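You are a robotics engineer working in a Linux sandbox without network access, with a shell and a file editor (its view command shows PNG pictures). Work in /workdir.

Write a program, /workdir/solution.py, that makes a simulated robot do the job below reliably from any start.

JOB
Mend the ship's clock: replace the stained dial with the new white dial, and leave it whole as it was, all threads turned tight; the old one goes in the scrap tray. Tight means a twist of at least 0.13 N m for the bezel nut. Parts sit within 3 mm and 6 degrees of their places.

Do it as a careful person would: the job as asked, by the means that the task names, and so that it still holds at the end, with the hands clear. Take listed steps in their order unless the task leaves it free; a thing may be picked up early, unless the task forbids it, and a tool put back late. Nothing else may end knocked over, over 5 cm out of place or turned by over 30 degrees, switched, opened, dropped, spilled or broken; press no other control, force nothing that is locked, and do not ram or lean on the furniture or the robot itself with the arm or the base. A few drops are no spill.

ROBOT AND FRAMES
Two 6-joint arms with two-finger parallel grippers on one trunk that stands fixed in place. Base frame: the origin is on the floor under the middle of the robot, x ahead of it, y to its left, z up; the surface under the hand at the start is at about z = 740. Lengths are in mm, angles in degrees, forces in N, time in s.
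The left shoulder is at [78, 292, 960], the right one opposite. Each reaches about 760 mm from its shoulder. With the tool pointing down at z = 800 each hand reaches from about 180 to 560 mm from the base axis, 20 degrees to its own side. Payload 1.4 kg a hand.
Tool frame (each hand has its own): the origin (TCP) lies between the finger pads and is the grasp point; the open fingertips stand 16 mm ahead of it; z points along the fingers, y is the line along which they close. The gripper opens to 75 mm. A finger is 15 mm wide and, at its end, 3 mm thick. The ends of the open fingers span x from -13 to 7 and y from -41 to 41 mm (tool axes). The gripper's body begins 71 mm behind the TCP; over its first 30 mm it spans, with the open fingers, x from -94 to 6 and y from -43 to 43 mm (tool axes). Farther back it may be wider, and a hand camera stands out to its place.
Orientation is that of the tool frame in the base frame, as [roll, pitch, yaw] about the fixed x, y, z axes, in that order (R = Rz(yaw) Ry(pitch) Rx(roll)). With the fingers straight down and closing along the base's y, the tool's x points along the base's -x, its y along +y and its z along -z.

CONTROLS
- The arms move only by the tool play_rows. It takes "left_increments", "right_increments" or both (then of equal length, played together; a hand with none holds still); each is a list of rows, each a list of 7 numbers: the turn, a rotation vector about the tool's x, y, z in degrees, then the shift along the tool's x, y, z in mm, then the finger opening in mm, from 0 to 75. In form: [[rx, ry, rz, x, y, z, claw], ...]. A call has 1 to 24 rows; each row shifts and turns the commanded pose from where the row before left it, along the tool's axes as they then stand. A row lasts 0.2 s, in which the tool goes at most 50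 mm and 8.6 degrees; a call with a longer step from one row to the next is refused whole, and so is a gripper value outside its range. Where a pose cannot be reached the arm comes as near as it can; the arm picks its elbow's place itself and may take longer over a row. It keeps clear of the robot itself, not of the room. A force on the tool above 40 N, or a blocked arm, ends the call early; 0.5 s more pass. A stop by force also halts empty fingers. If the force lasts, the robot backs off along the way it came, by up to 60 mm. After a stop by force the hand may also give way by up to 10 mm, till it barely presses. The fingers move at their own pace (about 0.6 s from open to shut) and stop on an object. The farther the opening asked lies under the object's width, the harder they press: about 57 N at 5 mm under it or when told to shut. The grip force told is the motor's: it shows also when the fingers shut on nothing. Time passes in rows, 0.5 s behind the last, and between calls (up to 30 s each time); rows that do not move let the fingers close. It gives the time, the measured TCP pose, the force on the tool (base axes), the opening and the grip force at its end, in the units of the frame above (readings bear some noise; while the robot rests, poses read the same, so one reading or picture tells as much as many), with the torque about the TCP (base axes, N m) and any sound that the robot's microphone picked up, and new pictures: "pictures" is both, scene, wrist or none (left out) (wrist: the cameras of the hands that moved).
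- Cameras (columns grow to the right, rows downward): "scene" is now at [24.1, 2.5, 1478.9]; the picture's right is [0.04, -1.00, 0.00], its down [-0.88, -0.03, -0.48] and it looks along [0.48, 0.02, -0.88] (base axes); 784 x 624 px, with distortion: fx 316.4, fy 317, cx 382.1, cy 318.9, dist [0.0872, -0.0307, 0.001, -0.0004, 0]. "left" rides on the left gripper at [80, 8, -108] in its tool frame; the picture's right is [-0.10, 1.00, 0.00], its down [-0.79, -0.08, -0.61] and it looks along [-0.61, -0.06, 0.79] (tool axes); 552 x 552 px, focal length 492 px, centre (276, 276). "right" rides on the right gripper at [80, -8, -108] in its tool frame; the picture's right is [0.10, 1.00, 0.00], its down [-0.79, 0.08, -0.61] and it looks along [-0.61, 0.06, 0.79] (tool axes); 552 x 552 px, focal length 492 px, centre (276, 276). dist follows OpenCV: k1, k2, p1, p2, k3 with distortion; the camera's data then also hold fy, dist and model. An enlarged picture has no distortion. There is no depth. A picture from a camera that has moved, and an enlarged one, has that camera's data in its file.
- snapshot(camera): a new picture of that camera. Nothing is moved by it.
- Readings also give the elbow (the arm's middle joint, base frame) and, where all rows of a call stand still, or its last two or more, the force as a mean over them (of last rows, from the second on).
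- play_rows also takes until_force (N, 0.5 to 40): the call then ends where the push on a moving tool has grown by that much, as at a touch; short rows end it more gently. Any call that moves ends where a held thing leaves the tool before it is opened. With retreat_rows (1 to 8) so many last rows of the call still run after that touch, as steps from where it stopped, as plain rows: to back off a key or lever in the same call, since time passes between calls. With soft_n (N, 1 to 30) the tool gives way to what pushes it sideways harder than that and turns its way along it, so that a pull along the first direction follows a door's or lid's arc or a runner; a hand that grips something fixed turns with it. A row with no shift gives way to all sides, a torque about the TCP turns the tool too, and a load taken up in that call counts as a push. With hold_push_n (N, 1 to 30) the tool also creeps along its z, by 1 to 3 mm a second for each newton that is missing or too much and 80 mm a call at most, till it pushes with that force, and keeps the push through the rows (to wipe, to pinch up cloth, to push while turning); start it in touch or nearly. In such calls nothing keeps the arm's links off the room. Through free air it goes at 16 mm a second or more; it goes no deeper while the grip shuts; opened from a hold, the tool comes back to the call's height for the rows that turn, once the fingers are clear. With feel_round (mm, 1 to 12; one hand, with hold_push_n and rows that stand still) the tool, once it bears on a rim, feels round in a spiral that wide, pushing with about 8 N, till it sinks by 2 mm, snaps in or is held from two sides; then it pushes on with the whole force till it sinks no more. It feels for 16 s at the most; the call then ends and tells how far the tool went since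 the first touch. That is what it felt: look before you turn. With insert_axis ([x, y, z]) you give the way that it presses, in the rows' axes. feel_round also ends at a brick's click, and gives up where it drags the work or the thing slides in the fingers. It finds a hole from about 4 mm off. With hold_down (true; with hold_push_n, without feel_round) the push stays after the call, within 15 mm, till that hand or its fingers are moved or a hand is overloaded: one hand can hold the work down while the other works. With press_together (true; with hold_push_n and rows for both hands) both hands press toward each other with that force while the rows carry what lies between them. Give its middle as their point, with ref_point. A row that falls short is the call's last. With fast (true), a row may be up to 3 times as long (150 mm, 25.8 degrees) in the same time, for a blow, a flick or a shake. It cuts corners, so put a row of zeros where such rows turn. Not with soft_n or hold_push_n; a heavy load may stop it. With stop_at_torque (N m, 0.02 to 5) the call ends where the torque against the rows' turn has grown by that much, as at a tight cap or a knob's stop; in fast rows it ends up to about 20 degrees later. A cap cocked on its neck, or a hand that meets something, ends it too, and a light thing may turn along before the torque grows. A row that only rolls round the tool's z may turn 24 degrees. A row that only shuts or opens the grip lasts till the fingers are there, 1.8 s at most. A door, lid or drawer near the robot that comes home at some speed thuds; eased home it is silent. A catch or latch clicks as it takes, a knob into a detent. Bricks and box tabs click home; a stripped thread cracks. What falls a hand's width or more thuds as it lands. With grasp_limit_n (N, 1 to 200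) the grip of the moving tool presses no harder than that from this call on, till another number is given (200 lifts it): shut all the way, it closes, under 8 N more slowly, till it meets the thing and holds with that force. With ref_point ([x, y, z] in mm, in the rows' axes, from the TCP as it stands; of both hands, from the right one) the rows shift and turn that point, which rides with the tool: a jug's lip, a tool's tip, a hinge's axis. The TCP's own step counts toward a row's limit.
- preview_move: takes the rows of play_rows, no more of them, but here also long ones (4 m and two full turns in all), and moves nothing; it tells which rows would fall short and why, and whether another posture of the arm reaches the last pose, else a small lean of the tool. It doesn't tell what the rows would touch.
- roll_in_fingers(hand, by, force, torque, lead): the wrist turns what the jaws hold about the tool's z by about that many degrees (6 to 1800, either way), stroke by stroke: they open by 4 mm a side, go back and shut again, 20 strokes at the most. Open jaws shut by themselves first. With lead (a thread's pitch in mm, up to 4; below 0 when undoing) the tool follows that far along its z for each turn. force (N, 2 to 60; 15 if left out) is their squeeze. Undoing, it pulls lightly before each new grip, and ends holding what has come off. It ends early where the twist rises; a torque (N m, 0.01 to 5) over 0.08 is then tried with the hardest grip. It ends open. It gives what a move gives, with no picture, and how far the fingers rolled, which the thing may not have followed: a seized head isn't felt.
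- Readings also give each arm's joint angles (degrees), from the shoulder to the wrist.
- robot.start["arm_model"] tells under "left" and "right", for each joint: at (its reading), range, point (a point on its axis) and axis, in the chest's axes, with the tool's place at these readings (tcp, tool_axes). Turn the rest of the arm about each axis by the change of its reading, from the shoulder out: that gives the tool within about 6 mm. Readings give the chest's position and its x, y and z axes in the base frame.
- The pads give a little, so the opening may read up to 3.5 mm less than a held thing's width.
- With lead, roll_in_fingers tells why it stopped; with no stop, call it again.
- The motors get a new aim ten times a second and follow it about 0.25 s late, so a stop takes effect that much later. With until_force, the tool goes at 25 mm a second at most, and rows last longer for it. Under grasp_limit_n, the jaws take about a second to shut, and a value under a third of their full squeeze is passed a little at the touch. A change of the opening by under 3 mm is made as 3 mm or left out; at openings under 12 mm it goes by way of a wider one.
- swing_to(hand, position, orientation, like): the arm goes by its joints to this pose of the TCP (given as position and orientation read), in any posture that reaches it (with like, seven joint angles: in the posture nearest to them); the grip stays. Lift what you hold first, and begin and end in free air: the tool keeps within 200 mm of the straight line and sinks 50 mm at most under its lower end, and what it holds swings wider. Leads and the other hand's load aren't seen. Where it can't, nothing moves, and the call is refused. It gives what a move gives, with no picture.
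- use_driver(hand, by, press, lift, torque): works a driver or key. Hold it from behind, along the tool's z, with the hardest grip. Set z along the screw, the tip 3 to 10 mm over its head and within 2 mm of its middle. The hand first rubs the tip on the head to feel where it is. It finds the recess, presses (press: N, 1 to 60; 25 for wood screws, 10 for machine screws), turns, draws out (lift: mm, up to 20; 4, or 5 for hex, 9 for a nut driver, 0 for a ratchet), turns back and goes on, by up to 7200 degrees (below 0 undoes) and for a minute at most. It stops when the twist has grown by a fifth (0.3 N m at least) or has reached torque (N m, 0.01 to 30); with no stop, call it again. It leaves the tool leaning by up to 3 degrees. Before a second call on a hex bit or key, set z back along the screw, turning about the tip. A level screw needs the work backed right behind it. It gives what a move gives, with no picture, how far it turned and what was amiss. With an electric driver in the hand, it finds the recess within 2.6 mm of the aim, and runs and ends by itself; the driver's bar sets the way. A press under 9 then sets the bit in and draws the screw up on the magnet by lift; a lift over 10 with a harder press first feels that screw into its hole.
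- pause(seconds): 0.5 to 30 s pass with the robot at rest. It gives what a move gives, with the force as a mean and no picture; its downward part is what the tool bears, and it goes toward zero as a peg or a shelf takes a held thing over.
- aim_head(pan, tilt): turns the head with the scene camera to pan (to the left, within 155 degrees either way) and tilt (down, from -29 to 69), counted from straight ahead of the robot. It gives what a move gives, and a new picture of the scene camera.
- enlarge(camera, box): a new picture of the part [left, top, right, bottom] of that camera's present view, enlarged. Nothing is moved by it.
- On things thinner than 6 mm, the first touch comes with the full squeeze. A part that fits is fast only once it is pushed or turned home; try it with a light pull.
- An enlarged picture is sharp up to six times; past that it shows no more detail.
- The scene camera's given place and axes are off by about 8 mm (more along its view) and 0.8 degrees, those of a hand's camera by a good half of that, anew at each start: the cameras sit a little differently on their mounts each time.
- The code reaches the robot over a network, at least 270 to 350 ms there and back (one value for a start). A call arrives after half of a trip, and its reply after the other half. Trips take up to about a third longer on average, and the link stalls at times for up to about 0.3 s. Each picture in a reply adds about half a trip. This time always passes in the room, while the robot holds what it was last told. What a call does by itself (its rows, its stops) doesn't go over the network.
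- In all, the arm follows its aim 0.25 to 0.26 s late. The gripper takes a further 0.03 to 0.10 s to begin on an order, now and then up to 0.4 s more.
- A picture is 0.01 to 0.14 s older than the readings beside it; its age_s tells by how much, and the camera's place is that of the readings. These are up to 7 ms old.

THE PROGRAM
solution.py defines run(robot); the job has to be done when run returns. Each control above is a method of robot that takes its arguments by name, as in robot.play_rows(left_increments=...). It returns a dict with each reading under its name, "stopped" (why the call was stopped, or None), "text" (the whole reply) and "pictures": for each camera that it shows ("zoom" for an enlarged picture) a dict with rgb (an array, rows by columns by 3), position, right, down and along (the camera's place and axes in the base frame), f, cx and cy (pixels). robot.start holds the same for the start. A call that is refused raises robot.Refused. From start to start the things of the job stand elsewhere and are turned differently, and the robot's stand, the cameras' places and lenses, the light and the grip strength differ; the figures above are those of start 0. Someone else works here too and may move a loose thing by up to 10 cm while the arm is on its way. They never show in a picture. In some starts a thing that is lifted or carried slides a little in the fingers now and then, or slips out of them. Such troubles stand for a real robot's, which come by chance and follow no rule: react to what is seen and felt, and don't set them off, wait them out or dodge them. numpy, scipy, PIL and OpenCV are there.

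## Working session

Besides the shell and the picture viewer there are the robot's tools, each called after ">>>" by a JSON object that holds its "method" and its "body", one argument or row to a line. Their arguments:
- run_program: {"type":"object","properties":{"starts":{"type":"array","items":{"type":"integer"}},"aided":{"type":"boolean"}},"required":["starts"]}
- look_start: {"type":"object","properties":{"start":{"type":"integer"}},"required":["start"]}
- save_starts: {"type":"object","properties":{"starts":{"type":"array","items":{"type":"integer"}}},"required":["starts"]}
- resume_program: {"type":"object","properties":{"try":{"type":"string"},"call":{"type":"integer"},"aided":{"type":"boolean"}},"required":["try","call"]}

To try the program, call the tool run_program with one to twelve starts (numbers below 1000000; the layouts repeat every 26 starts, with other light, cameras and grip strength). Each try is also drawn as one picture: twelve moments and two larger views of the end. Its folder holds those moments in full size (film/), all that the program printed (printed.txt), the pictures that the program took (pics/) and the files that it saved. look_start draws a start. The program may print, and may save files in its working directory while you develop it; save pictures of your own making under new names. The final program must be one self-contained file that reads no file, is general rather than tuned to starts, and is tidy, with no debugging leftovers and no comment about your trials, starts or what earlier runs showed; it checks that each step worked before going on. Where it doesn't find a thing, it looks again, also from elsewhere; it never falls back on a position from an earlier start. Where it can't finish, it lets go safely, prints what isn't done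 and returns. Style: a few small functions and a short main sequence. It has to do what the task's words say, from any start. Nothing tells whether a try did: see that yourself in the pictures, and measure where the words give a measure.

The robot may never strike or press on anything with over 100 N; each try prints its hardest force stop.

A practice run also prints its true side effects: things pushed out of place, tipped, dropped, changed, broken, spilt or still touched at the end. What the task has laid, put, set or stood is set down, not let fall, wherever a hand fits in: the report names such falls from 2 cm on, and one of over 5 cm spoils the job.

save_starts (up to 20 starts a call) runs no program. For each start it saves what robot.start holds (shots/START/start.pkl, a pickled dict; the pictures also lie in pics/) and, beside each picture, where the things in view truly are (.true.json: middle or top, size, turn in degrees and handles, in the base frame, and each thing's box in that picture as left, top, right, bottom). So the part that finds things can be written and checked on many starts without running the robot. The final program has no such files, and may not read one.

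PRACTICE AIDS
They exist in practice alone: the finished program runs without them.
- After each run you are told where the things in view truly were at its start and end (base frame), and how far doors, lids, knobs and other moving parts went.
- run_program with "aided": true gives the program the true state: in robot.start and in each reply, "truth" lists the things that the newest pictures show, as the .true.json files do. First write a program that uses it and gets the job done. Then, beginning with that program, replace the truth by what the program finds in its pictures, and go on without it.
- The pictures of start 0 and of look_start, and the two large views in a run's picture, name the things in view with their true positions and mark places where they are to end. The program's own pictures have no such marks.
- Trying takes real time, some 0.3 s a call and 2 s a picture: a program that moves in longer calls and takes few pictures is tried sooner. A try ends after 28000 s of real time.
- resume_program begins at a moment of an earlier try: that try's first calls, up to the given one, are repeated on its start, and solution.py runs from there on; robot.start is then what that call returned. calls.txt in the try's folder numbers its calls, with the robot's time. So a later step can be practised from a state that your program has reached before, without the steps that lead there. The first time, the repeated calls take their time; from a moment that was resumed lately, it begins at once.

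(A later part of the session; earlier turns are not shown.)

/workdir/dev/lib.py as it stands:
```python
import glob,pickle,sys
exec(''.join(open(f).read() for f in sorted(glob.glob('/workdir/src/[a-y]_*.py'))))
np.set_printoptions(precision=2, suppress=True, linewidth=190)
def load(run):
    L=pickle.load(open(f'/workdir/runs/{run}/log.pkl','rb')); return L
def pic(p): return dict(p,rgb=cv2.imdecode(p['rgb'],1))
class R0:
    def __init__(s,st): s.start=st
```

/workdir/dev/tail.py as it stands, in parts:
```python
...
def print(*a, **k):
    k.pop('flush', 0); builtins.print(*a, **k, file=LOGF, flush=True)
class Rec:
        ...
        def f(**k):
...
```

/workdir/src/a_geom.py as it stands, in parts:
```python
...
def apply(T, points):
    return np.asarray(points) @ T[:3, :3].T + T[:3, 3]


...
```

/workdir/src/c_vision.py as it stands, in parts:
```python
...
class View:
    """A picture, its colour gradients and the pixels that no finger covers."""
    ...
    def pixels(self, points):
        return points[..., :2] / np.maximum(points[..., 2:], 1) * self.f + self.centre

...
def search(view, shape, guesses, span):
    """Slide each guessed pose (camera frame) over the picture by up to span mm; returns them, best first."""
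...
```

>>> {"method": "run_program", "body": {
  "starts": [14,0,2,4,8,10,11,12,19,22],
  "aided": true
}}

```text
start 14: the program ran to its end; ended at 51 s after 144 calls; force stops 0; side effects: none; picture: runs/014_start14/film.png
truly, at the start (base frame, mm): clock case middle [269.0, 45.0, 783.0], turned -61.0 degrees; white dial middle [496.0, 0.0, 745.0], turned 11.0 degrees; glazed bezel middle [256.0, 38.0, 800.0], turned -61.0 degrees; hour hand middle [265.0, 53.0, 792.0], turned -61.0 degrees; minute hand middle [278.0, 34.0, 800.0], turned -61.0 degrees; bezel nut middle [326.0, 6.0, 822.0], turned -61.0 degrees; bezel nut middle [266.0, 114.0, 822.0], turned -61.0 degrees; bezel nut middle [203.0, 8.0, 822.0], turned -61.0 degrees; stained dial middle [266.0, 44.0, 789.0], turned -61.0 degrees; scrap tray top [430.0, -182.0, 744.0], turned -90.0 degrees; scrap tray middle [430.0, -182.0, 748.0], turned -90.0 degrees; ship clock leaflet middle [694.0, -25.0, 873.0], turned -91.0 degrees
truly, at the end (base frame, mm): clock case middle [269.0, 45.0, 783.0], turned -61.0 degrees; white dial middle [496.0, 0.0, 745.0], turned 11.0 degrees; glazed bezel middle [256.0, 38.0, 800.0], turned -61.0 degrees; hour hand middle [265.0, 53.0, 792.0], turned -61.0 degrees; minute hand middle [278.0, 34.0, 800.0], turned -61.0 degrees; bezel nut middle [326.0, 6.0, 822.0], turned -61.0 degrees; bezel nut middle [266.0, 114.0, 822.0], turned -61.0 degrees; bezel nut middle [203.0, 8.0, 822.0], turned -61.0 degrees; stained dial middle [266.0, 44.0, 789.0], turned -61.0 degrees; scrap tray top [430.0, -182.0, 744.0], turned -90.0 degrees; red lock knob middle [288.0, 522.0, 746.0], turned -90.0 degrees; steel clamp nut middle [230.0, 522.0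, 747.0], turned -90.0 degrees; rest saddle middle [367.0, 524.0, 759.0], turned -90.0 degrees; tail runner middle [300.0, 632.0, 766.0], turned -90.0 degrees; tailstock middle [458.0, 519.0, 780.0], turned -90.0 degrees; scrap tray middle [430.0, -182.0, 748.0], turned -90.0 degrees
calls 4 sim 6.2 real 166

start 0: the program ran to its end; ended at 84 s after 44 calls; force stops 0; side effects: none; picture: runs/014_start0/film.png
truly, at the start (base frame, mm): clock case middle [380.0, 77.0, 783.0], turned -106.0 degrees; white dial middle [629.0, 258.0, 745.0], turned -102.0 degrees; glazed bezel middle [365.0, 81.0, 800.0], turned -106.0 degrees; hour hand middle [382.0, 86.0, 792.0], turned -106.0 degrees; minute hand middle [377.0, 63.0, 800.0], turned -106.0 degrees; bezel nut middle [391.0, 10.0, 822.0], turned -106.0 degrees; bezel nut middle [426.0, 128.0, 822.0], turned -106.0 degrees; bezel nut middle [306.0, 99.0, 822.0], turned -106.0 degrees; stained dial middle [376.0, 78.0, 789.0], turned -106.0 degrees; scrap tray top [480.0, -232.0, 744.0], turned -90.0 degrees; scrap tray middle [480.0, -232.0, 748.0], turned -90.0 degrees; steel clamp nut middle [280.0, 472.0, 747.0], turned -90.0 degrees; red lock knob middle [338.0, 472.0, 746.0], turned -90.0 degrees; rest saddle middle [417.0, 474.0, 759.0], turned -90.0 degrees; ship clock leaflet middle [719.0, -111.0, 873.0], turned -101.0 degrees; tailstock middle [508.0, 469.0, 780.0], turned -90.0 degrees
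truly, at the end (base frame, mm): clock case middle [380.0, 77.0, 783.0], turned -106.0 degrees; white dial middle [629.0, 258.0, 745.0], turned -102.0 degrees; glazed bezel middle [365.0, 81.0, 800.0], turned -106.0 degrees; hour hand middle [382.0, 86.0, 792.0], turned -106.0 degrees; minute hand middle [377.0, 63.0, 800.0], turned -106.0 degrees; bezel nut middle [391.0, 10.0, 822.0], turned -106.0 degrees; bezel nut middle [426.0, 128.0, 822.0], turned -106.0 degrees; bezel nut middle [306.0, 99.0, 822.0], turned -106.0 degrees; stained dial middle [376.0, 78.0, 789.0], turned -106.0 degrees; scrap tray top [480.0, -232.0, 744.0], turned -90.0 degrees; scrap tray middle [480.0, -232.0, 748.0], turned -90.0 degrees; ship clock leaflet middle [719.0, -111.0, 873.0], turned -101.0 degrees; rest saddle middle [417.0, 474.0, 759.0], turned -90.0 degrees; tailstock middle [508.0, 469.0, 780.0], turned -90.0 degrees
calls 44 sim 84.0 real 161

start 2: the program ran to its end; ended at 98 s after 44 calls; force stops 0; side effects: none; picture: runs/014_start2/film.png
truly, at the start (base frame, mm): clock case middle [390.0, 77.0, 783.0], turned -51.0 degrees; white dial middle [293.0, 304.0, 745.0], turned 162.0 degrees; glazed bezel middle [378.0, 67.0, 800.0], turned -51.0 degrees; hour hand middle [385.0, 83.0, 792.0], turned -51.0 degrees; minute hand middle [401.0, 67.0, 800.0], turned -51.0 degrees; bezel nut middle [452.0, 48.0, 822.0], turned -51.0 degrees; bezel nut middle [374.0, 143.0, 822.0], turned -51.0 degrees; bezel nut middle [331.0, 28.0, 822.0], turned -51.0 degrees; stained dial middle [387.0, 74.0, 789.0], turned -51.0 degrees; scrap tray top [430.0, -182.0, 744.0], turned -90.0 degrees; scrap tray middle [430.0, -182.0, 748.0], turned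 -90.0 degrees; ship clock leaflet middle [663.0, 86.0, 873.0], turned -103.0 degrees
truly, at the end (base frame, mm): clock case middle [390.0, 77.0, 783.0], turned -51.0 degrees; white dial middle [293.0, 304.0, 745.0], turned 162.0 degrees; glazed bezel middle [378.0, 67.0, 800.0], turned -51.0 degrees; hour hand middle [385.0, 83.0, 792.0], turned -51.0 degrees; minute hand middle [401.0, 67.0, 800.0], turned -51.0 degrees; bezel nut middle [452.0, 48.0, 822.0], turned -51.0 degrees; bezel nut middle [374.0, 143.0, 822.0], turned -51.0 degrees; bezel nut middle [331.0, 28.0, 822.0], turned -51.0 degrees; stained dial middle [387.0, 74.0, 789.0], turned -51.0 degrees; scrap tray top [430.0, -182.0, 744.0], turned -90.0 degrees; ship clock leaflet middle [663.0, 86.0, 873.0], turned -103.0 degrees; scrap tray middle [430.0, -182.0, 748.0], turned -90.0 degrees
calls 44 sim 97.7 real 183

start 4: the program ran to its end; ended at 90 s after 44 calls; force stops 0; side effects: none; picture: runs/014_start4/film.png
truly, at the start (base frame, mm): clock case middle [324.0, -9.0, 783.0], turned -130.0 degrees; white dial middle [431.0, 179.0, 745.0], turned -179.0 degrees; glazed bezel middle [313.0, 0.0, 800.0], turned -130.0 degrees; hour hand middle [330.0, -3.0, 792.0], turned -130.0 degrees; minute hand middle [317.0, -22.0, 800.0], turned -130.0 degrees; bezel nut middle [308.0, -76.0, 822.0], turned -130.0 degrees; bezel nut middle [387.0, 18.0, 822.0], turned -130.0 degrees; bezel nut middle [266.0, 40.0, 822.0], turned -130.0 degrees; stained dial middle [322.0, -7.0, 789.0], turned -130.0 degrees; scrap tray top [480.0, -232.0, 744.0], turned -90.0 degrees; scrap tray middle [480.0, -232.0, 748.0], turned -90.0 degrees
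truly, at the end (base frame, mm): clock case middle [324.0, -9.0, 783.0], turned -130.0 degrees; white dial middle [431.0, 179.0, 745.0], turned -179.0 degrees; glazed bezel middle [313.0, 0.0, 800.0], turned -130.0 degrees; hour hand middle [330.0, -3.0, 792.0], turned -130.0 degrees; minute hand middle [317.0, -22.0, 800.0], turned -130.0 degrees; bezel nut middle [308.0, -76.0, 822.0], turned -130.0 degrees; bezel nut middle [387.0, 18.0, 822.0], turned -130.0 degrees; bezel nut middle [266.0, 40.0, 822.0], turned -130.0 degrees; stained dial middle [322.0, -7.0, 789.0], turned -130.0 degrees; scrap tray top [480.0, -232.0, 744.0], turned -90.0 degrees; ship clock leaflet middle [746.0, -11.0, 873.0], turned -92.0 degrees; scrap tray middle [480.0, -232.0, 748.0], turned -90.0 degrees
calls 44 sim 89.5 real 161

start 8: the program ran to its end; ended at 87 s after 44 calls; force stops 0; side effects: none; picture: runs/014_start8/film.png
truly, at the start (base frame, mm): clock case middle [373.0, 98.0, 783.0], turned -56.0 degrees; white dial middle [345.0, 285.0, 745.0], turned 19.0 degrees; glazed bezel middle [360.0, 89.0, 800.0], turned -56.0 degrees; hour hand middle [368.0, 105.0, 792.0], turned -56.0 degrees; minute hand middle [382.0, 87.0, 800.0], turned -56.0 degrees; bezel nut middle [432.0, 63.0, 822.0], turned -56.0 degrees; bezel nut middle [364.0, 165.0, 822.0], turned -56.0 degrees; bezel nut middle [309.0, 55.0, 822.0], turned -56.0 degrees; stained dial middle [370.0, 96.0, 789.0], turned -56.0 degrees; scrap tray top [430.0, -182.0, 744.0], turned -90.0 degrees; scrap tray middle [430.0, -182.0, 748.0], turned -90.0 degrees; ship clock leaflet middle [655.0, 151.0, 873.0], turned -78.0 degrees; red lock knob middle [288.0, 522.0, 746.0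], turned -90.0 degrees
truly, at the end (base frame, mm): clock case middle [373.0, 98.0, 783.0], turned -56.0 degrees; white dial middle [345.0, 285.0, 745.0], turned 19.0 degrees; glazed bezel middle [360.0, 89.0, 800.0], turned -56.0 degrees; hour hand middle [368.0, 105.0, 792.0], turned -56.0 degrees; minute hand middle [382.0, 87.0, 800.0], turned -56.0 degrees; bezel nut middle [432.0, 63.0, 822.0], turned -56.0 degrees; bezel nut middle [364.0, 165.0, 822.0], turned -56.0 degrees; bezel nut middle [309.0, 55.0, 822.0], turned -56.0 degrees; stained dial middle [370.0, 96.0, 789.0], turned -56.0 degrees; scrap tray top [430.0, -182.0, 744.0], turned -90.0 degrees; ship clock leaflet middle [655.0, 151.0, 873.0], turned -78.0 degrees; scrap tray middle [430.0, -182.0, 748.0], turned -90.0 degrees
calls 44 sim 87.0 real 166

start 10: the program ran to its end; ended at 99 s after 44 calls; force stops 0; side effects: none; picture: runs/014_start10/film.png
truly, at the start (base frame, mm): clock case middle [367.0, 73.0, 783.0], turned -91.0 degrees; white dial middle [581.0, 212.0, 745.0], turned -98.0 degrees; glazed bezel middle [352.0, 73.0, 800.0], turned -91.0 degrees; hour hand middle [367.0, 82.0, 792.0], turned -91.0 degrees; minute hand middle [369.0, 58.0, 800.0], turned -91.0 degrees; bezel nut middle [396.0, 11.0, 822.0], turned -91.0 degrees; bezel nut middle [398.0, 134.0, 822.0], turned -91.0 degrees; bezel nut middle [290.0, 74.0, 822.0], turned -91.0 degrees; stained dial middle [363.0, 73.0, 789.0], turned -91.0 degrees; scrap tray top [480.0, -232.0, 744.0], turned -90.0 degrees; scrap tray middle [480.0, -232.0, 748.0], turned -90.0 degrees; red lock knob middle [338.0, 472.0, 746.0], turned -90.0 degrees; steel clamp nut middle [280.0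, 472.0, 747.0], turned -90.0 degrees; rest saddle middle [417.0, 474.0, 759.0], turned -90.0 degrees; tailstock middle [508.0, 469.0, 780.0], turned -90.0 degrees; tail runner middle [350.0, 582.0, 766.0], turned -90.0 degrees
truly, at the end (base frame, mm): clock case middle [367.0, 73.0, 783.0], turned -91.0 degrees; white dial middle [581.0, 212.0, 745.0], turned -98.0 degrees; glazed bezel middle [352.0, 73.0, 800.0], turned -91.0 degrees; hour hand middle [367.0, 82.0, 792.0], turned -91.0 degrees; minute hand middle [369.0, 58.0, 800.0], turned -91.0 degrees; bezel nut middle [396.0, 11.0, 822.0], turned -91.0 degrees; bezel nut middle [398.0, 134.0, 822.0], turned -91.0 degrees; bezel nut middle [290.0, 74.0, 822.0], turned -91.0 degrees; stained dial middle [363.0, 73.0, 789.0], turned -91.0 degrees; scrap tray top [480.0, -232.0, 744.0], turned -90.0 degrees; scrap tray middle [480.0, -232.0, 748.0], turned -90.0 degrees; ship clock leaflet middle [710.0, -96.0, 873.0], turned -99.0 degrees; tailstock middle [508.0, 469.0, 780.0], turned -90.0 degrees
calls 44 sim 98.7 real 181

start 11: the program ran to its end; ended at 109 s after 44 calls; force stops 0; side effects: none; picture: runs/014_start11/film.png
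truly, at the start (base frame, mm): clock case middle [319.0, 55.0, 783.0], turned -63.0 degrees; white dial middle [438.0, 275.0, 745.0], turned -23.0 degrees; glazed bezel middle [305.0, 48.0, 800.0], turned -63.0 degrees; hour hand middle [315.0, 63.0, 792.0], turned -63.0 degrees; minute hand middle [327.0, 43.0, 800.0], turned -63.0 degrees; bezel nut middle [373.0, 14.0, 822.0], turned -63.0 degrees; bezel nut middle [318.0, 124.0, 822.0], turned -63.0 degrees; bezel nut middle [250.0, 21.0, 822.0], turned -63.0 degrees; stained dial middle [315.0, 54.0, 789.0], turned -63.0 degrees; scrap tray top [430.0, -182.0, 744.0], turned -90.0 degrees; scrap tray middle [430.0, -182.0, 748.0], turned -90.0 degrees; ship clock leaflet middle [703.0, 135.0, 873.0], turned -94.0 degrees
truly, at the end (base frame, mm): clock case middle [319.0, 55.0, 783.0], turned -63.0 degrees; white dial middle [438.0, 275.0, 745.0], turned -23.0 degrees; glazed bezel middle [305.0, 48.0, 800.0], turned -63.0 degrees; hour hand middle [315.0, 63.0, 792.0], turned -63.0 degrees; minute hand middle [327.0, 43.0, 800.0], turned -63.0 degrees; bezel nut middle [373.0, 14.0, 822.0], turned -63.0 degrees; bezel nut middle [318.0, 124.0, 822.0], turned -63.0 degrees; bezel nut middle [250.0, 21.0, 822.0], turned -63.0 degrees; stained dial middle [315.0, 54.0, 789.0], turned -63.0 degrees; scrap tray top [430.0, -182.0, 744.0], turned -90.0 degrees; ship clock leaflet middle [703.0, 135.0, 873.0], turned -94.0 degrees; scrap tray middle [430.0, -182.0, 748.0], turned -90.0 degrees
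calls 44 sim 108.6 real 208

start 12: the program ran to its end; ended at 74 s after 44 calls; force stops 0; side effects: none; picture: runs/014_start12/film.png
truly, at the start (base frame, mm): clock case middle [440.0, 74.0, 783.0], turned -71.0 degrees; white dial middle [562.0, 251.0, 745.0], turned -4.0 degrees; glazed bezel middle [425.0, 69.0, 800.0], turned -71.0 degrees; hour hand middle [437.0, 82.0, 792.0], turned -71.0 degrees; minute hand middle [446.0, 61.0, 800.0], turned -71.0 degrees; bezel nut middle [488.0, 26.0, 822.0], turned -71.0 degrees; bezel nut middle [448.0, 142.0, 822.0], turned -71.0 degrees; bezel nut middle [367.0, 49.0, 822.0], turned -71.0 degrees; stained dial middle [436.0, 73.0, 789.0], turned -71.0 degrees; scrap tray top [530.0, -182.0, 744.0], turned -90.0 degrees; scrap tray middle [530.0, -182.0, 748.0], turned -90.0 degrees; steel clamp nut middle [330.0, 522.0, 747.0], turned -90.0 degrees; red lock knob middle [388.0, 522.0, 746.0], turned -90.0 degrees
truly, at the end (base frame, mm): clock case middle [440.0, 74.0, 783.0], turned -71.0 degrees; white dial middle [562.0, 251.0, 745.0], turned -4.0 degrees; glazed bezel middle [425.0, 69.0, 800.0], turned -71.0 degrees; hour hand middle [437.0, 82.0, 792.0], turned -71.0 degrees; minute hand middle [446.0, 61.0, 800.0], turned -71.0 degrees; bezel nut middle [488.0, 26.0, 822.0], turned -71.0 degrees; bezel nut middle [448.0, 142.0, 822.0], turned -71.0 degrees; bezel nut middle [367.0, 49.0, 822.0], turned -71.0 degrees; stained dial middle [436.0, 73.0, 789.0], turned -71.0 degrees; scrap tray top [530.0, -182.0, 744.0], turned -90.0 degrees; scrap tray middle [530.0, -182.0, 748.0], turned -90.0 degrees; ship clock leaflet middle [779.0, -49.0, 873.0], turned -89.0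 degrees
calls 44 sim 73.7 real 139

start 19: the program ran to its end; ended at 118 s after 44 calls; force stops 0; side effects: none; picture: runs/014_start19/film.png
truly, at the start (base frame, mm): clock case middle [399.0, 22.0, 783.0], turned -122.0 degrees; white dial middle [564.0, 230.0, 745.0], turned 65.0 degrees; glazed bezel middle [386.0, 30.0, 800.0], turned -122.0 degrees; hour hand middle [404.0, 29.0, 792.0], turned -122.0 degrees; minute hand middle [393.0, 8.0, 800.0], turned -122.0 degrees; bezel nut middle [392.0, -46.0, 822.0], turned -122.0 degrees; bezel nut middle [457.0, 58.0, 822.0], turned -122.0 degrees; bezel nut middle [334.0, 62.0, 822.0], turned -122.0 degrees; stained dial middle [396.0, 24.0, 789.0], turned -122.0 degrees; scrap tray top [530.0, -182.0, 744.0], turned -90.0 degrees; scrap tray middle [530.0, -182.0, 748.0], turned -90.0 degrees; steel clamp nut middle [330.0, 522.0, 747.0], turned -90.0 degrees; red lock knob middle [388.0, 522.0, 746.0], turned -90.0 degrees
truly, at the end (base frame, mm): clock case middle [399.0, 22.0, 783.0], turned -122.0 degrees; white dial middle [564.0, 230.0, 745.0], turned 65.0 degrees; glazed bezel middle [386.0, 30.0, 800.0], turned -122.0 degrees; hour hand middle [404.0, 29.0, 792.0], turned -122.0 degrees; minute hand middle [393.0, 8.0, 800.0], turned -122.0 degrees; bezel nut middle [392.0, -46.0, 822.0], turned -122.0 degrees; bezel nut middle [457.0, 58.0, 822.0], turned -122.0 degrees; bezel nut middle [334.0, 62.0, 822.0], turned -122.0 degrees; stained dial middle [396.0, 24.0, 789.0], turned -122.0 degrees; scrap tray top [530.0, -182.0, 744.0], turned -90.0 degrees; scrap tray middle [530.0, -182.0, 748.0], turned -90.0 degrees; ship clock leaflet middle [816.0,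 -37.0, 873.0], turned -91.0 degrees
calls 44 sim 118.0 real 208

start 22: the program ran to its end; ended at 137 s after 44 calls; force stops 0; side effects: none; picture: runs/014_start22/film.png
truly, at the start (base frame, mm): clock case middle [370.0, 48.0, 783.0], turned -74.0 degrees; white dial middle [432.0, 277.0, 745.0], turned -8.0 degrees; glazed bezel middle [355.0, 44.0, 800.0], turned -74.0 degrees; hour hand middle [368.0, 57.0, 792.0], turned -74.0 degrees; minute hand middle [376.0, 35.0, 800.0], turned -74.0 degrees; bezel nut middle [415.0, -3.0, 822.0], turned -74.0 degrees; bezel nut middle [382.0, 116.0, 822.0], turned -74.0 degrees; bezel nut middle [296.0, 28.0, 822.0], turned -74.0 degrees; stained dial middle [366.0, 47.0, 789.0], turned -74.0 degrees; scrap tray top [430.0, -182.0, 744.0], turned -90.0 degrees; scrap tray middle [430.0, -182.0, 748.0], turned -90.0 degrees; ship clock leaflet middle [657.0, 7.0, 873.0], turned -92.0 degrees; rest saddle middle [367.0, 524.0, 759.0], turned -90.0 degrees; red lock knob middle [288.0, 522.0, 746.0], turned -90.0 degrees; tailstock middle [458.0, 519.0, 780.0], turned -90.0 degrees
truly, at the end (base frame, mm): clock case middle [370.0, 48.0, 783.0], turned -74.0 degrees; white dial middle [432.0, 277.0, 745.0], turned -8.0 degrees; glazed bezel middle [355.0, 44.0, 800.0], turned -74.0 degrees; hour hand middle [368.0, 57.0, 792.0], turned -74.0 degrees; minute hand middle [376.0, 35.0, 800.0], turned -74.0 degrees; bezel nut middle [415.0, -3.0, 822.0], turned -74.0 degrees; bezel nut middle [382.0, 116.0, 822.0], turned -74.0 degrees; bezel nut middle [296.0, 28.0, 822.0], turned -74.0 degrees; stained dial middle [366.0, 47.0, 789.0], turned -74.0 degrees; scrap tray top [430.0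, -182.0, 744.0], turned -90.0 degrees; ship clock leaflet middle [657.0, 7.0, 873.0], turned -92.0 degrees; scrap tray middle [430.0, -182.0, 748.0], turned -90.0 degrees
calls 44 sim 136.4 real 235
```

```bash
cd /workdir; grep -h RESULT runs/014*/log.txt; sed -n 1,16p runs/014_start11/log.txt | cut -c1-150;  sed -n 1,16p runs/014_start19/log.txt | cut -c1-150; python - <<'E'
import pickle,re
from collections import defaultdict
D=defaultdict(list)
for side,z,lean,h,w,t in pickle.load(open('runs/014_start14/prev.pkl','rb')):
    m=re.search(r'\(row (\d+): (.{12})',t); D[side,z,lean,w].append('%d%s'%(245-4*(int(m[1])-1),'' if 'the arm woul' in m[2] else '*') if m else '---')
for k in D: print(k,D[k])
E
```

```text
RESULT ('slack', 5) smooth [1.17 1.04 0.84 1.16 0.68] [1.35 1.71 1.23 1.77 1.18]
RESULT ('lsq', 8) smooth2 [1.1  0.74 0.6  0.94 0.75] [2.   1.13 1.07 1.5  1.21]
RESULT ('lsq', 10) smooth [1.06 1.   1.06 0.93 0.71] [1.46 1.94 1.28 1.47 1.14]
RESULT ('lsq', 3) smooth2 [0.9  1.15 1.28 0.73 0.7 ] [1.14 1.53 1.7  1.15 1.25]
RESULT ('slack', 12) smooth [3.5  2.17 1.65 1.38 1.37] [4.99 3.12 2.36 2.01 1.93]
RESULT ('slack', 8) smooth2 [1.98 1.14 1.89 1.6  1.11] [3.36 1.45 3.25 2.56 1.72]
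RESULT ('lsq', 16) smooth [1.61 0.87 0.73 0.74 0.57] [2.35 1.16 1.07 1.26 0.97]
RESULT ('plain', 6) smooth [1.66 0.84 0.92 1.1  0.88] [2.25 1.34 1.33 2.04 1.37]
RESULT ('lsq', 5) smooth [0.77 0.69 0.74 0.88 0.71] [1.09 1.43 1.18 1.49 0.89]
[4 6s 13r] ('lsq', 10) smooth
[7 14s 26r] 12 [-0.82  1.21 -0.    0.05  0.09  0.05] [-0.12  0.15 -0.02 -0.2  -0.   -0.22]
[8 17s 30r] 8 [-0.03  0.51 -0.6  -0.31  0.06 -0.05] [-0.04  0.01  0.04 -0.29  0.1  -0.07]
[9 20s 36r] 5 [ 0.54  0.14  1.5  -0.41 -0.11 -0.01] [-0.08  0.04  0.34 -0.54 -0.03  0.19]
[10 23s 41r] 2.5 [ 0.54 -0.01  1.2  -0.51 -0.28  0.21] [-0.11  0.18  0.4  -0.54 -0.17  0.03]
[11 26s 46r] 0 [ 0.08  0.28 -1.   -0.51 -0.28  0.25] [-0.14  0.19  0.16 -0.29 -0.31 -0.37]
   [13 play_rows] left hand out of reach, approached as far as the arm can: row 7 (row 7: joint 4 at its end (1 is at the shoulder); short by 6.0 mm a
[15 34s 63r] 12 [ 0.18 -0.05 -4.06  0.43  1.02  0.13] [ 0.05 -0.28  0.19  0.02  0.14  0.01]
[16 36s 67r] 8 [ 0.55 -0.11  0.34  0.36  0.95  0.1 ] [ 0.08 -0.3   0.3   0.01  0.14 -0.33]
[17 39s 74r] 5 [0.35 1.19 2.35 0.51 1.08 0.14] [ 0.18  0.25 -0.27  0.24  0.01 -0.37]
[18 42s 79r] 2.5 [1.42 0.36 1.54 0.52 1.22 0.09] [ 0.14 -0.06  0.64 -0.17 -0.33 -0.44]
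[19 45s 85r] 0 [-0.32  1.1  -3.96  0.88  2.03 -0.32] [ 0.08  0.17 -0.74  0.65 -0.59 -0.42]
   [20 play_rows] left hand out of reach, approached as far as the arm can: row 2 (row 2: joint 4 at its end (1 is at the shoulder); short by 20.0 mm 
[23 55s 104r] 12 [-1.    0.1  -0.6   0.08 -0.12  0.06] [-0.35  1.2  -0.29 -0.47 -0.25 -0.53]
[24 58s 109r] 8 [-0.13 -0.13 -1.2   0.03  0.2   0.05] [-0.31  0.97 -0.25 -0.43 -0.12 -0.54]
[25 61s 115r] 5 [-0.23  0.77 -0.1   0.13  0.18  0.05] [-0.27  0.94 -0.25 -0.59 -0.14 -0.54]
[4 6s 14r] ('slack', 12) smooth
[7 14s 26r] 12 [-2.27  1.38 -6.5   0.4   0.69 -0.05] [ 0.08  0.21 -0.42  0.31  0.13  0.18]
[8 17s 32r] 8 [ 2.59 -1.65  4.1  -0.25 -0.43 -0.01] [ 0.13 -0.48  0.39 -0.35  0.09  0.18]
[9 20s 37r] 5 [-1.57  1.09 -1.4   0.19  0.12 -0.05] [ 0.04 -0.23  0.15 -0.02  0.01  0.2 ]
[10 24s 42r] 2.5 [ 1.47 -0.4   0.9  -0.01 -0.22  0.15] [-0.13  0.12  0.1  -0.18 -0.11  0.08]
[11 27s 48r] 0 [-1.34  1.39 -1.3   0.29  0.3   0.13] [ 0.13 -0.38  0.28 -0.22 -0.18 -0.22]
   [13 play_rows] left hand out of reach, approached as far as the arm can: row 7 (row 7: joint 4 at its end (1 is at the shoulder); short by 10.0 mm 
[15 36s 65r] 12 [-1.25  3.1  -6.16  0.24  0.33  0.32] [ 0.1   0.28 -1.82  1.19 -0.25 -0.56]
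[16 39s 70r] 8 [-0.18 -0.42  2.24  0.06 -0.08 -0.25] [ 0.22  0.6  -1.51  0.92 -0.33 -0.39]
[17 42s 76r] 5 [ 1.67 -1.67  4.14 -0.17 -0.41  0.09] [-0.08 -0.5   1.13 -0.52 -0.4  -0.36]
[18 45s 81r] 2.5 [-0.66  1.1  -2.66  0.15  0.13  0.18] [-0.03 -0.17 -0.09  0.17 -0.47 -0.69]
[19 49s 89r] 0 [ 1.22 -1.02  0.64 -0.02 -0.28 -0.29] [ 0.1   0.03  0.08  0.04 -0.58 -0.47]
[23 59s 107r] 12 [-1.28  1.62 -1.7   0.13  0.18 -0.05] [ 0.3  -0.16 -0.22  0.54 -0.27 -0.3 ]
[24 62s 113r] 8 [-0.97  0.33 -0.1   0.13  0.18 -0.05] [ 0.23 -0.17 -0.25  0.36 -0.22 -0.12]
[25 66s 119r] 5 [ 0.57 -0.93  0.8  -0.23 -0.16  0.05] [ 0.02 -0.09 -0.13  0.45 -0.2  -0.18]
[26 69s 125r] 2.5 [ 0.08  0.97 -1.6   0.36  0.34  0.15] [ 0.15 -0.53  0.06  0.19 -0.17 -0.4 ]
('left', 760, 0, 26) ['245', '245', '221', '217', '197', '165', '197']
('left', 760, -15, 26) ['245', '245', '221', '209', '181', '157', '181']
('left', 760, 15, 26) ['245', '245', '221', '229', '245', '245', '245']
('left', 800, 0, 26) ['241', '237', '217', '213', '193', '165', '193']
('left', 800, -15, 26) ['245', '245', '221', '205', '185', '165', '185']
('left', 800, 15, 26) ['213', '221', '217', '221', '205', '181', '205']
('left', 820, 0, 26) ['217', '221', '209', '205', '189', '165', '189']
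('left', 820, 0, 0) ['217', '221', '209', '205', '189', '165', '189']
('left', 820, -15, 26) ['245', '241', '213', '201', '185', '165', '185']
('left', 820, 15, 26) ['201', '209', '209', '209', '197', '177', '197']
('left', 845, 0, 26) ['193', '205', '201', '197', '185', '165', '185']
('left', 845, -15, 26) ['201', '209', '205', '197', '185', '165', '185']
('left', 845, 15, 26) ['189', '201', '201', '201', '189', '169', '189']
('left', 870, 0, 26) ['---', '---', '---', '---', '---', '---', '---']
('left', 870, -15, 26) ['---', '---', '---', '---', '---', '---', '---']
('left', 870, 15, 26) ['---', '---', '---', '---', '---', '---', '---']
('right', 820, 0, 26) ['217', '221', '209', '205', '189', '165', '189']
('right', 820, 0, 0) ['217', '221', '209', '205', '189', '165', '189']
('right', 820, -15, 26) ['245', '241', '213', '201', '185', '165', '185']
('right', 820, 15, 26) ['201', '209', '209', '209', '197', '177', '197']
```

```bash
cd /workdir; grep -E 'fit|play_rows' runs/013_start20/log.txt | tail -6 | cut -c1-150; python ov.py 013_start20 5 380 26-43
```

```text
   [24 play_rows] left hand out of reach, approached as far as the arm can: row 6 (row 6: joint 6 at its end (1 is at the shoulder); short by 1.0 mm a
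   [25 play_rows] left hand out of reach, approached as far as the arm can: row 1 (row 1: joint 6 at its end (1 is at the shoulder); short by 1.0 mm a
      fit@30 q=0.99 n=108 [-0.74 -0.86  2.32 -0.07  0.05 -0.15]
      fit@31 q=0.84 n=121 [ 0.    0.01  0.29  0.12 -0.29  0.14  0.26 -0.17  0.05]
      fit@36 q=0.77 n=105 [ 0.    0.37  0.04 -0.05 -0.03  0.    0.02  0.02 -0.01]
      fit@41 q=0.89 n=134 [ 0.   -0.3   0.66  0.07 -0.03  0.04  0.04 -0.07  0.02]
```

View /workdir/tmp/a.png

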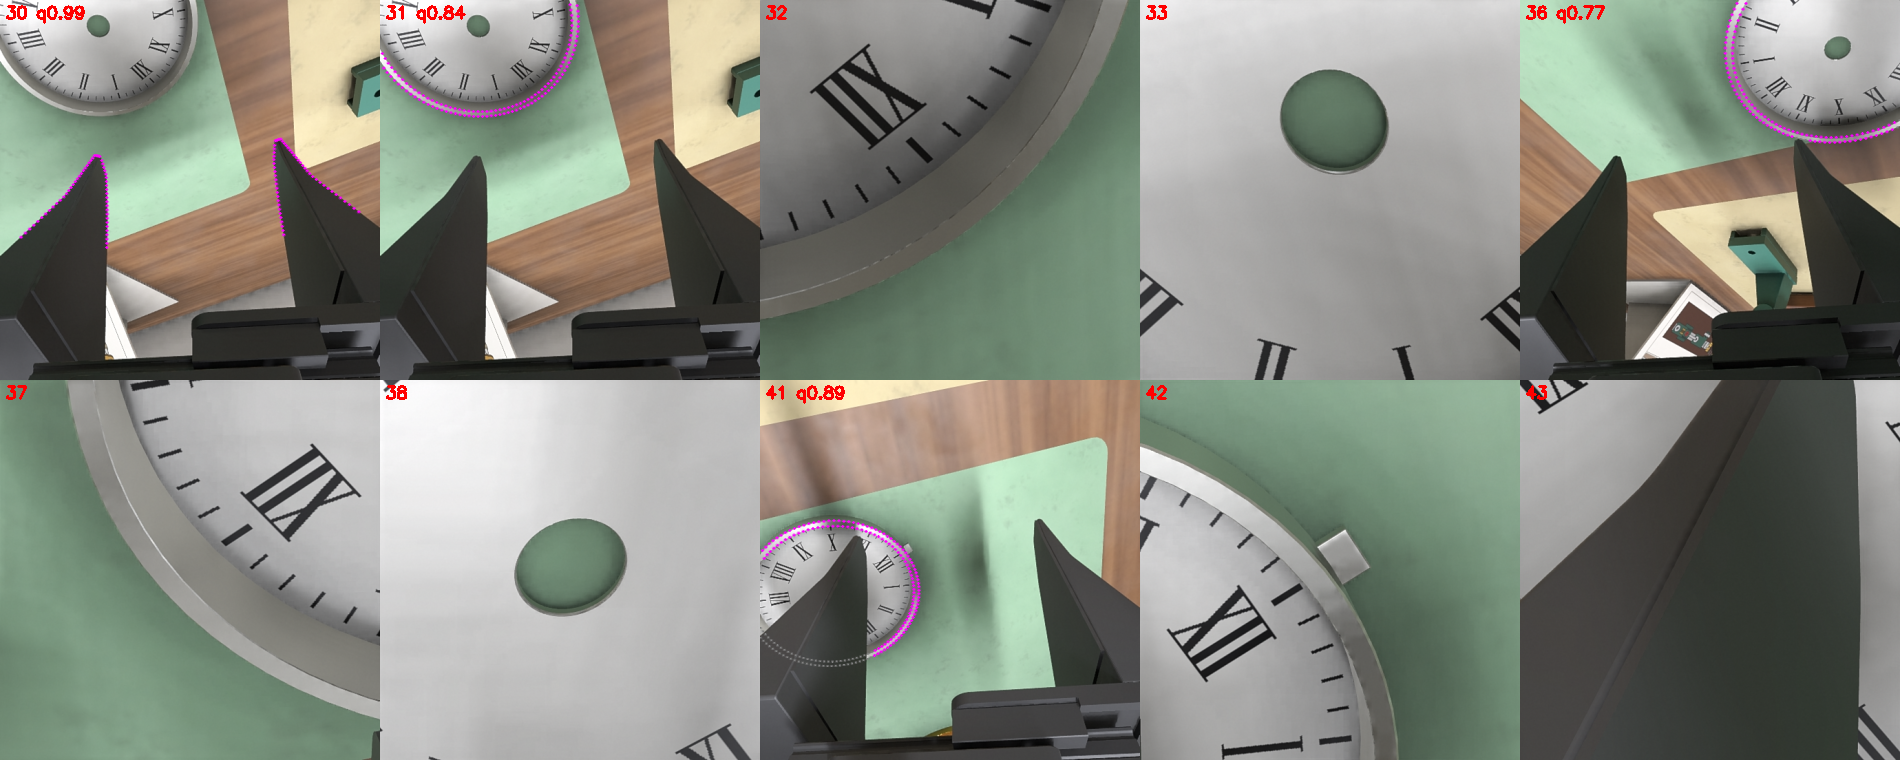

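```bash
cd /workdir; cat >> dev/lib.py <<'E'
def rect(p,T,z,c=(0,0),half=50,px=800,grid=10):
    v=View(pic(p)); s=(np.arange(px)+.5)/px*2*half-half; X,Y=np.meshgrid(c[0]+s,c[1]-s)
    uv=v.pixels(apply(T,np.dstack([X,Y,0*X+z]))).astype(np.float32); im=cv2.remap(v.rgb,uv,None,cv2.INTER_CUBIC)[...,::-1].copy()
    for g in np.arange(-200,200,grid):
        a=int((g-c[0]+half)/2/half*px); b=int((c[1]-g+half)/2/half*px)
        for h in np.arange(-200,200,grid):
            b2=int((c[1]-h+half)/2/half*px)
            if 0<=a<px and 0<=b2<px: cv2.drawMarker(im,(a,b2),(0,0,255),0,7)
        if 0<=a<px: cv2.putText(im,'%g'%g,(a,12),0,.4,(0,0,255))
        if 0<=b<px: cv2.putText(im,'%g'%g,(0,b),0,.4,(0,0,255))
    return im
def P(log,n): return list(log[n-1][2]['pictures'].values())[0]
def FT(F,n): return [f for f in F if f['n']==n][-1]['T']
E
cat > tmp/r.py <<'E'
exec(open('dev/lib.py').read())
st,log,F=load('013_start20'); a=rect(P(log,42),FT(F,41),3,(0,40),16,620,5)
st,log,F=load('013_start18'); print([(f['n'],round(f['q'],2)) for f in F]); ns=[f['n'] for f in F]
b=rect(P(log,ns[-2]),FT(F,ns[-2]),3,(0,0),55,620)
st,log,F=load('013_start21'); ns=[f['n'] for f in F]; c=rect(P(log,ns[-1]),FT(F,ns[-1]),3,(0,0),55,620)
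st,log,F=load('013_start3'); print([(f['n'],round(f['q'],2)) for f in F])
d=rect(P(log,7),FT(F,7),76,(0,0),85,620); e=rect(P(log,7),FT(F,7),61,(10,10),32,620,5); f=rect(P(log,7),FT(F,7),52,(-10,10),22,620,5)
cv2.imwrite('tmp/a.png',np.vstack([np.hstack([a,b,c]),np.hstack([d,e,f])]))
E
python tmp/r.py
```

```text
[(6, 0.98), (7, 0.92), (9, 0.89), (29, 0.99), (30, 0.88), (35, 0.86), (40, 0.84)]
[(6, 0.94), (7, 0.89), (9, 0.91), (30, 0.74), (40, 0.73)]
```

View /workdir/tmp/a.png

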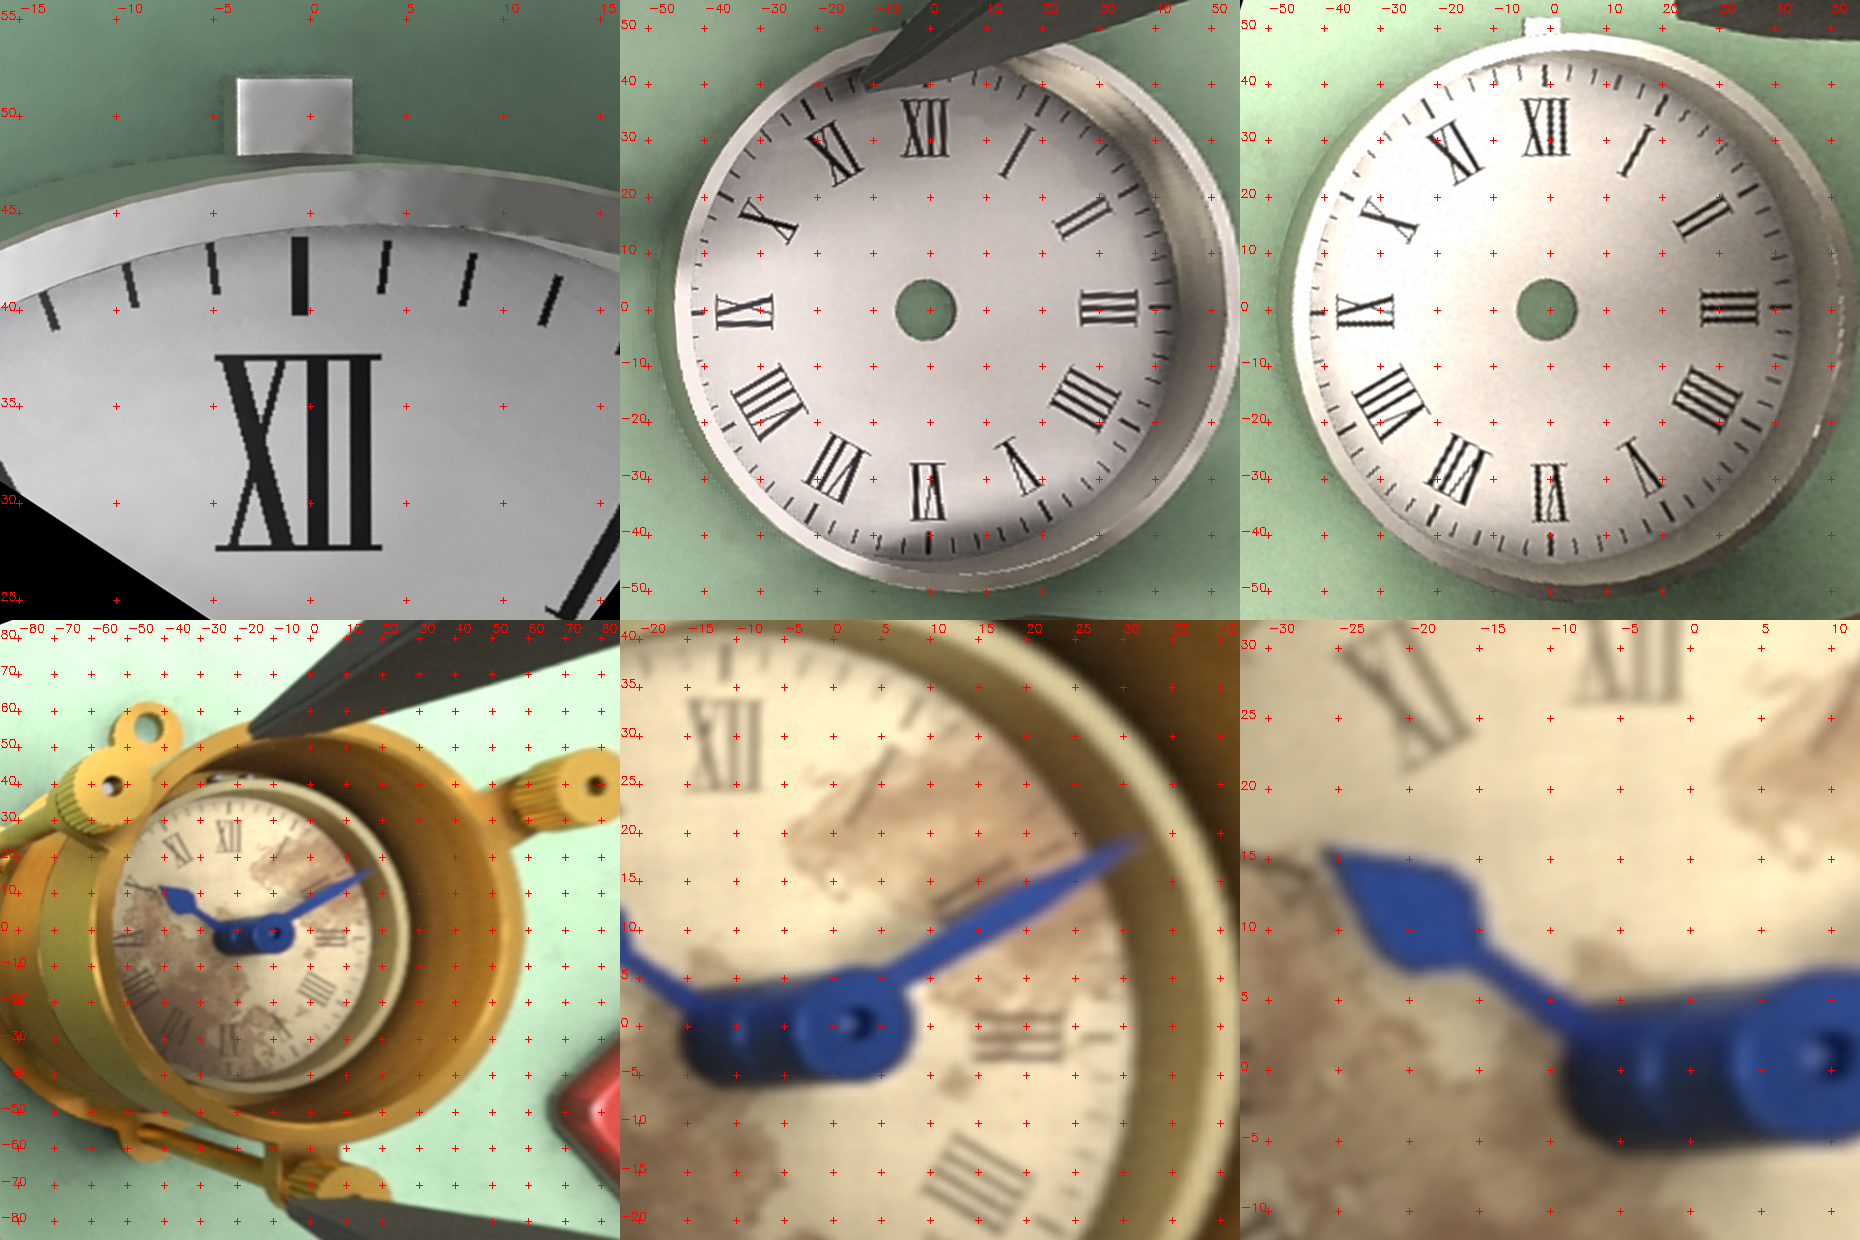

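```bash
cd /workdir; cat > tmp/r.py <<'E'
exec(open('dev/lib.py').read())
import os
S={}
for d in sorted(glob.glob('runs/01[34]_start*')):
    st,log=load(d[5:])[:2]; S[int(d.split('start')[1])]=(P(log,3),P(log,4),log[2][2]['truth'],log[3][2].get('truth'))
pickle.dump(S,open('tmp/scenes.pkl','wb'))
ims=[]
for k in sorted(S):
    p=pic(S[k][0]); v=View(p)
    X,Y=np.meshgrid(np.arange(800,150,-3.),np.arange(600,-450,-3.),indexing='ij')
    pts=apply(inv(v.camera),np.dstack([X,Y,0*X+740])).reshape(-1,3)
    uv=cv2.projectPoints(pts,np.zeros(3),np.zeros(3),np.array([[p['f'],0,p['cx']-.5],[0,p.get('fy',p['f']),p['cy']-.5],[0,0,1]]),np.array(p['dist']))[0].reshape(*X.shape,2).astype(np.float32)
    im=cv2.remap(p['rgb'],uv,None,cv2.INTER_LINEAR)[...,::-1].copy(); cv2.putText(im,str(k),(5,18),0,.6,(0,0,255),2); ims.append(im)
print({k:v for k,v in p.items() if k!='rgb'}); print({k:v for k,v in pic(S[k][1]).items() if k!='rgb'}, pic(S[k][1])['rgb'].shape)
while len(ims)%5: ims.append(ims[0]*0)
cv2.imwrite('tmp/a.png',np.vstack([np.hstack(ims[i:i+5]) for i in range(0,len(ims),5)]))
E
python tmp/r.py
```

```text
{'position': array([  32.2,    0.1, 1487.1]), 'right': array([ 0., -1.,  0.]), 'down': array([-0.82, -0.  , -0.57]), 'along': array([ 0.57,  0.  , -0.82]), 'f': 332.4, 'cx': 382.1, 'cy': 318.9, 'fy': 333.0, 'dist': array([ 0.09, -0.03,  0.  , -0.  ,  0.  ]), 'model': 'radial', 'age_s': 0.036}
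{'position': array([  32.2,    0.1, 1487.1]), 'right': array([ 0., -1.,  0.]), 'down': array([-0.82, -0.  , -0.57]), 'along': array([ 0.57,  0.  , -0.82]), 'f': 668.9, 'cx': 373.1, 'cy': 372.4, 'age_s': 0.041} (630, 784, 3)
```

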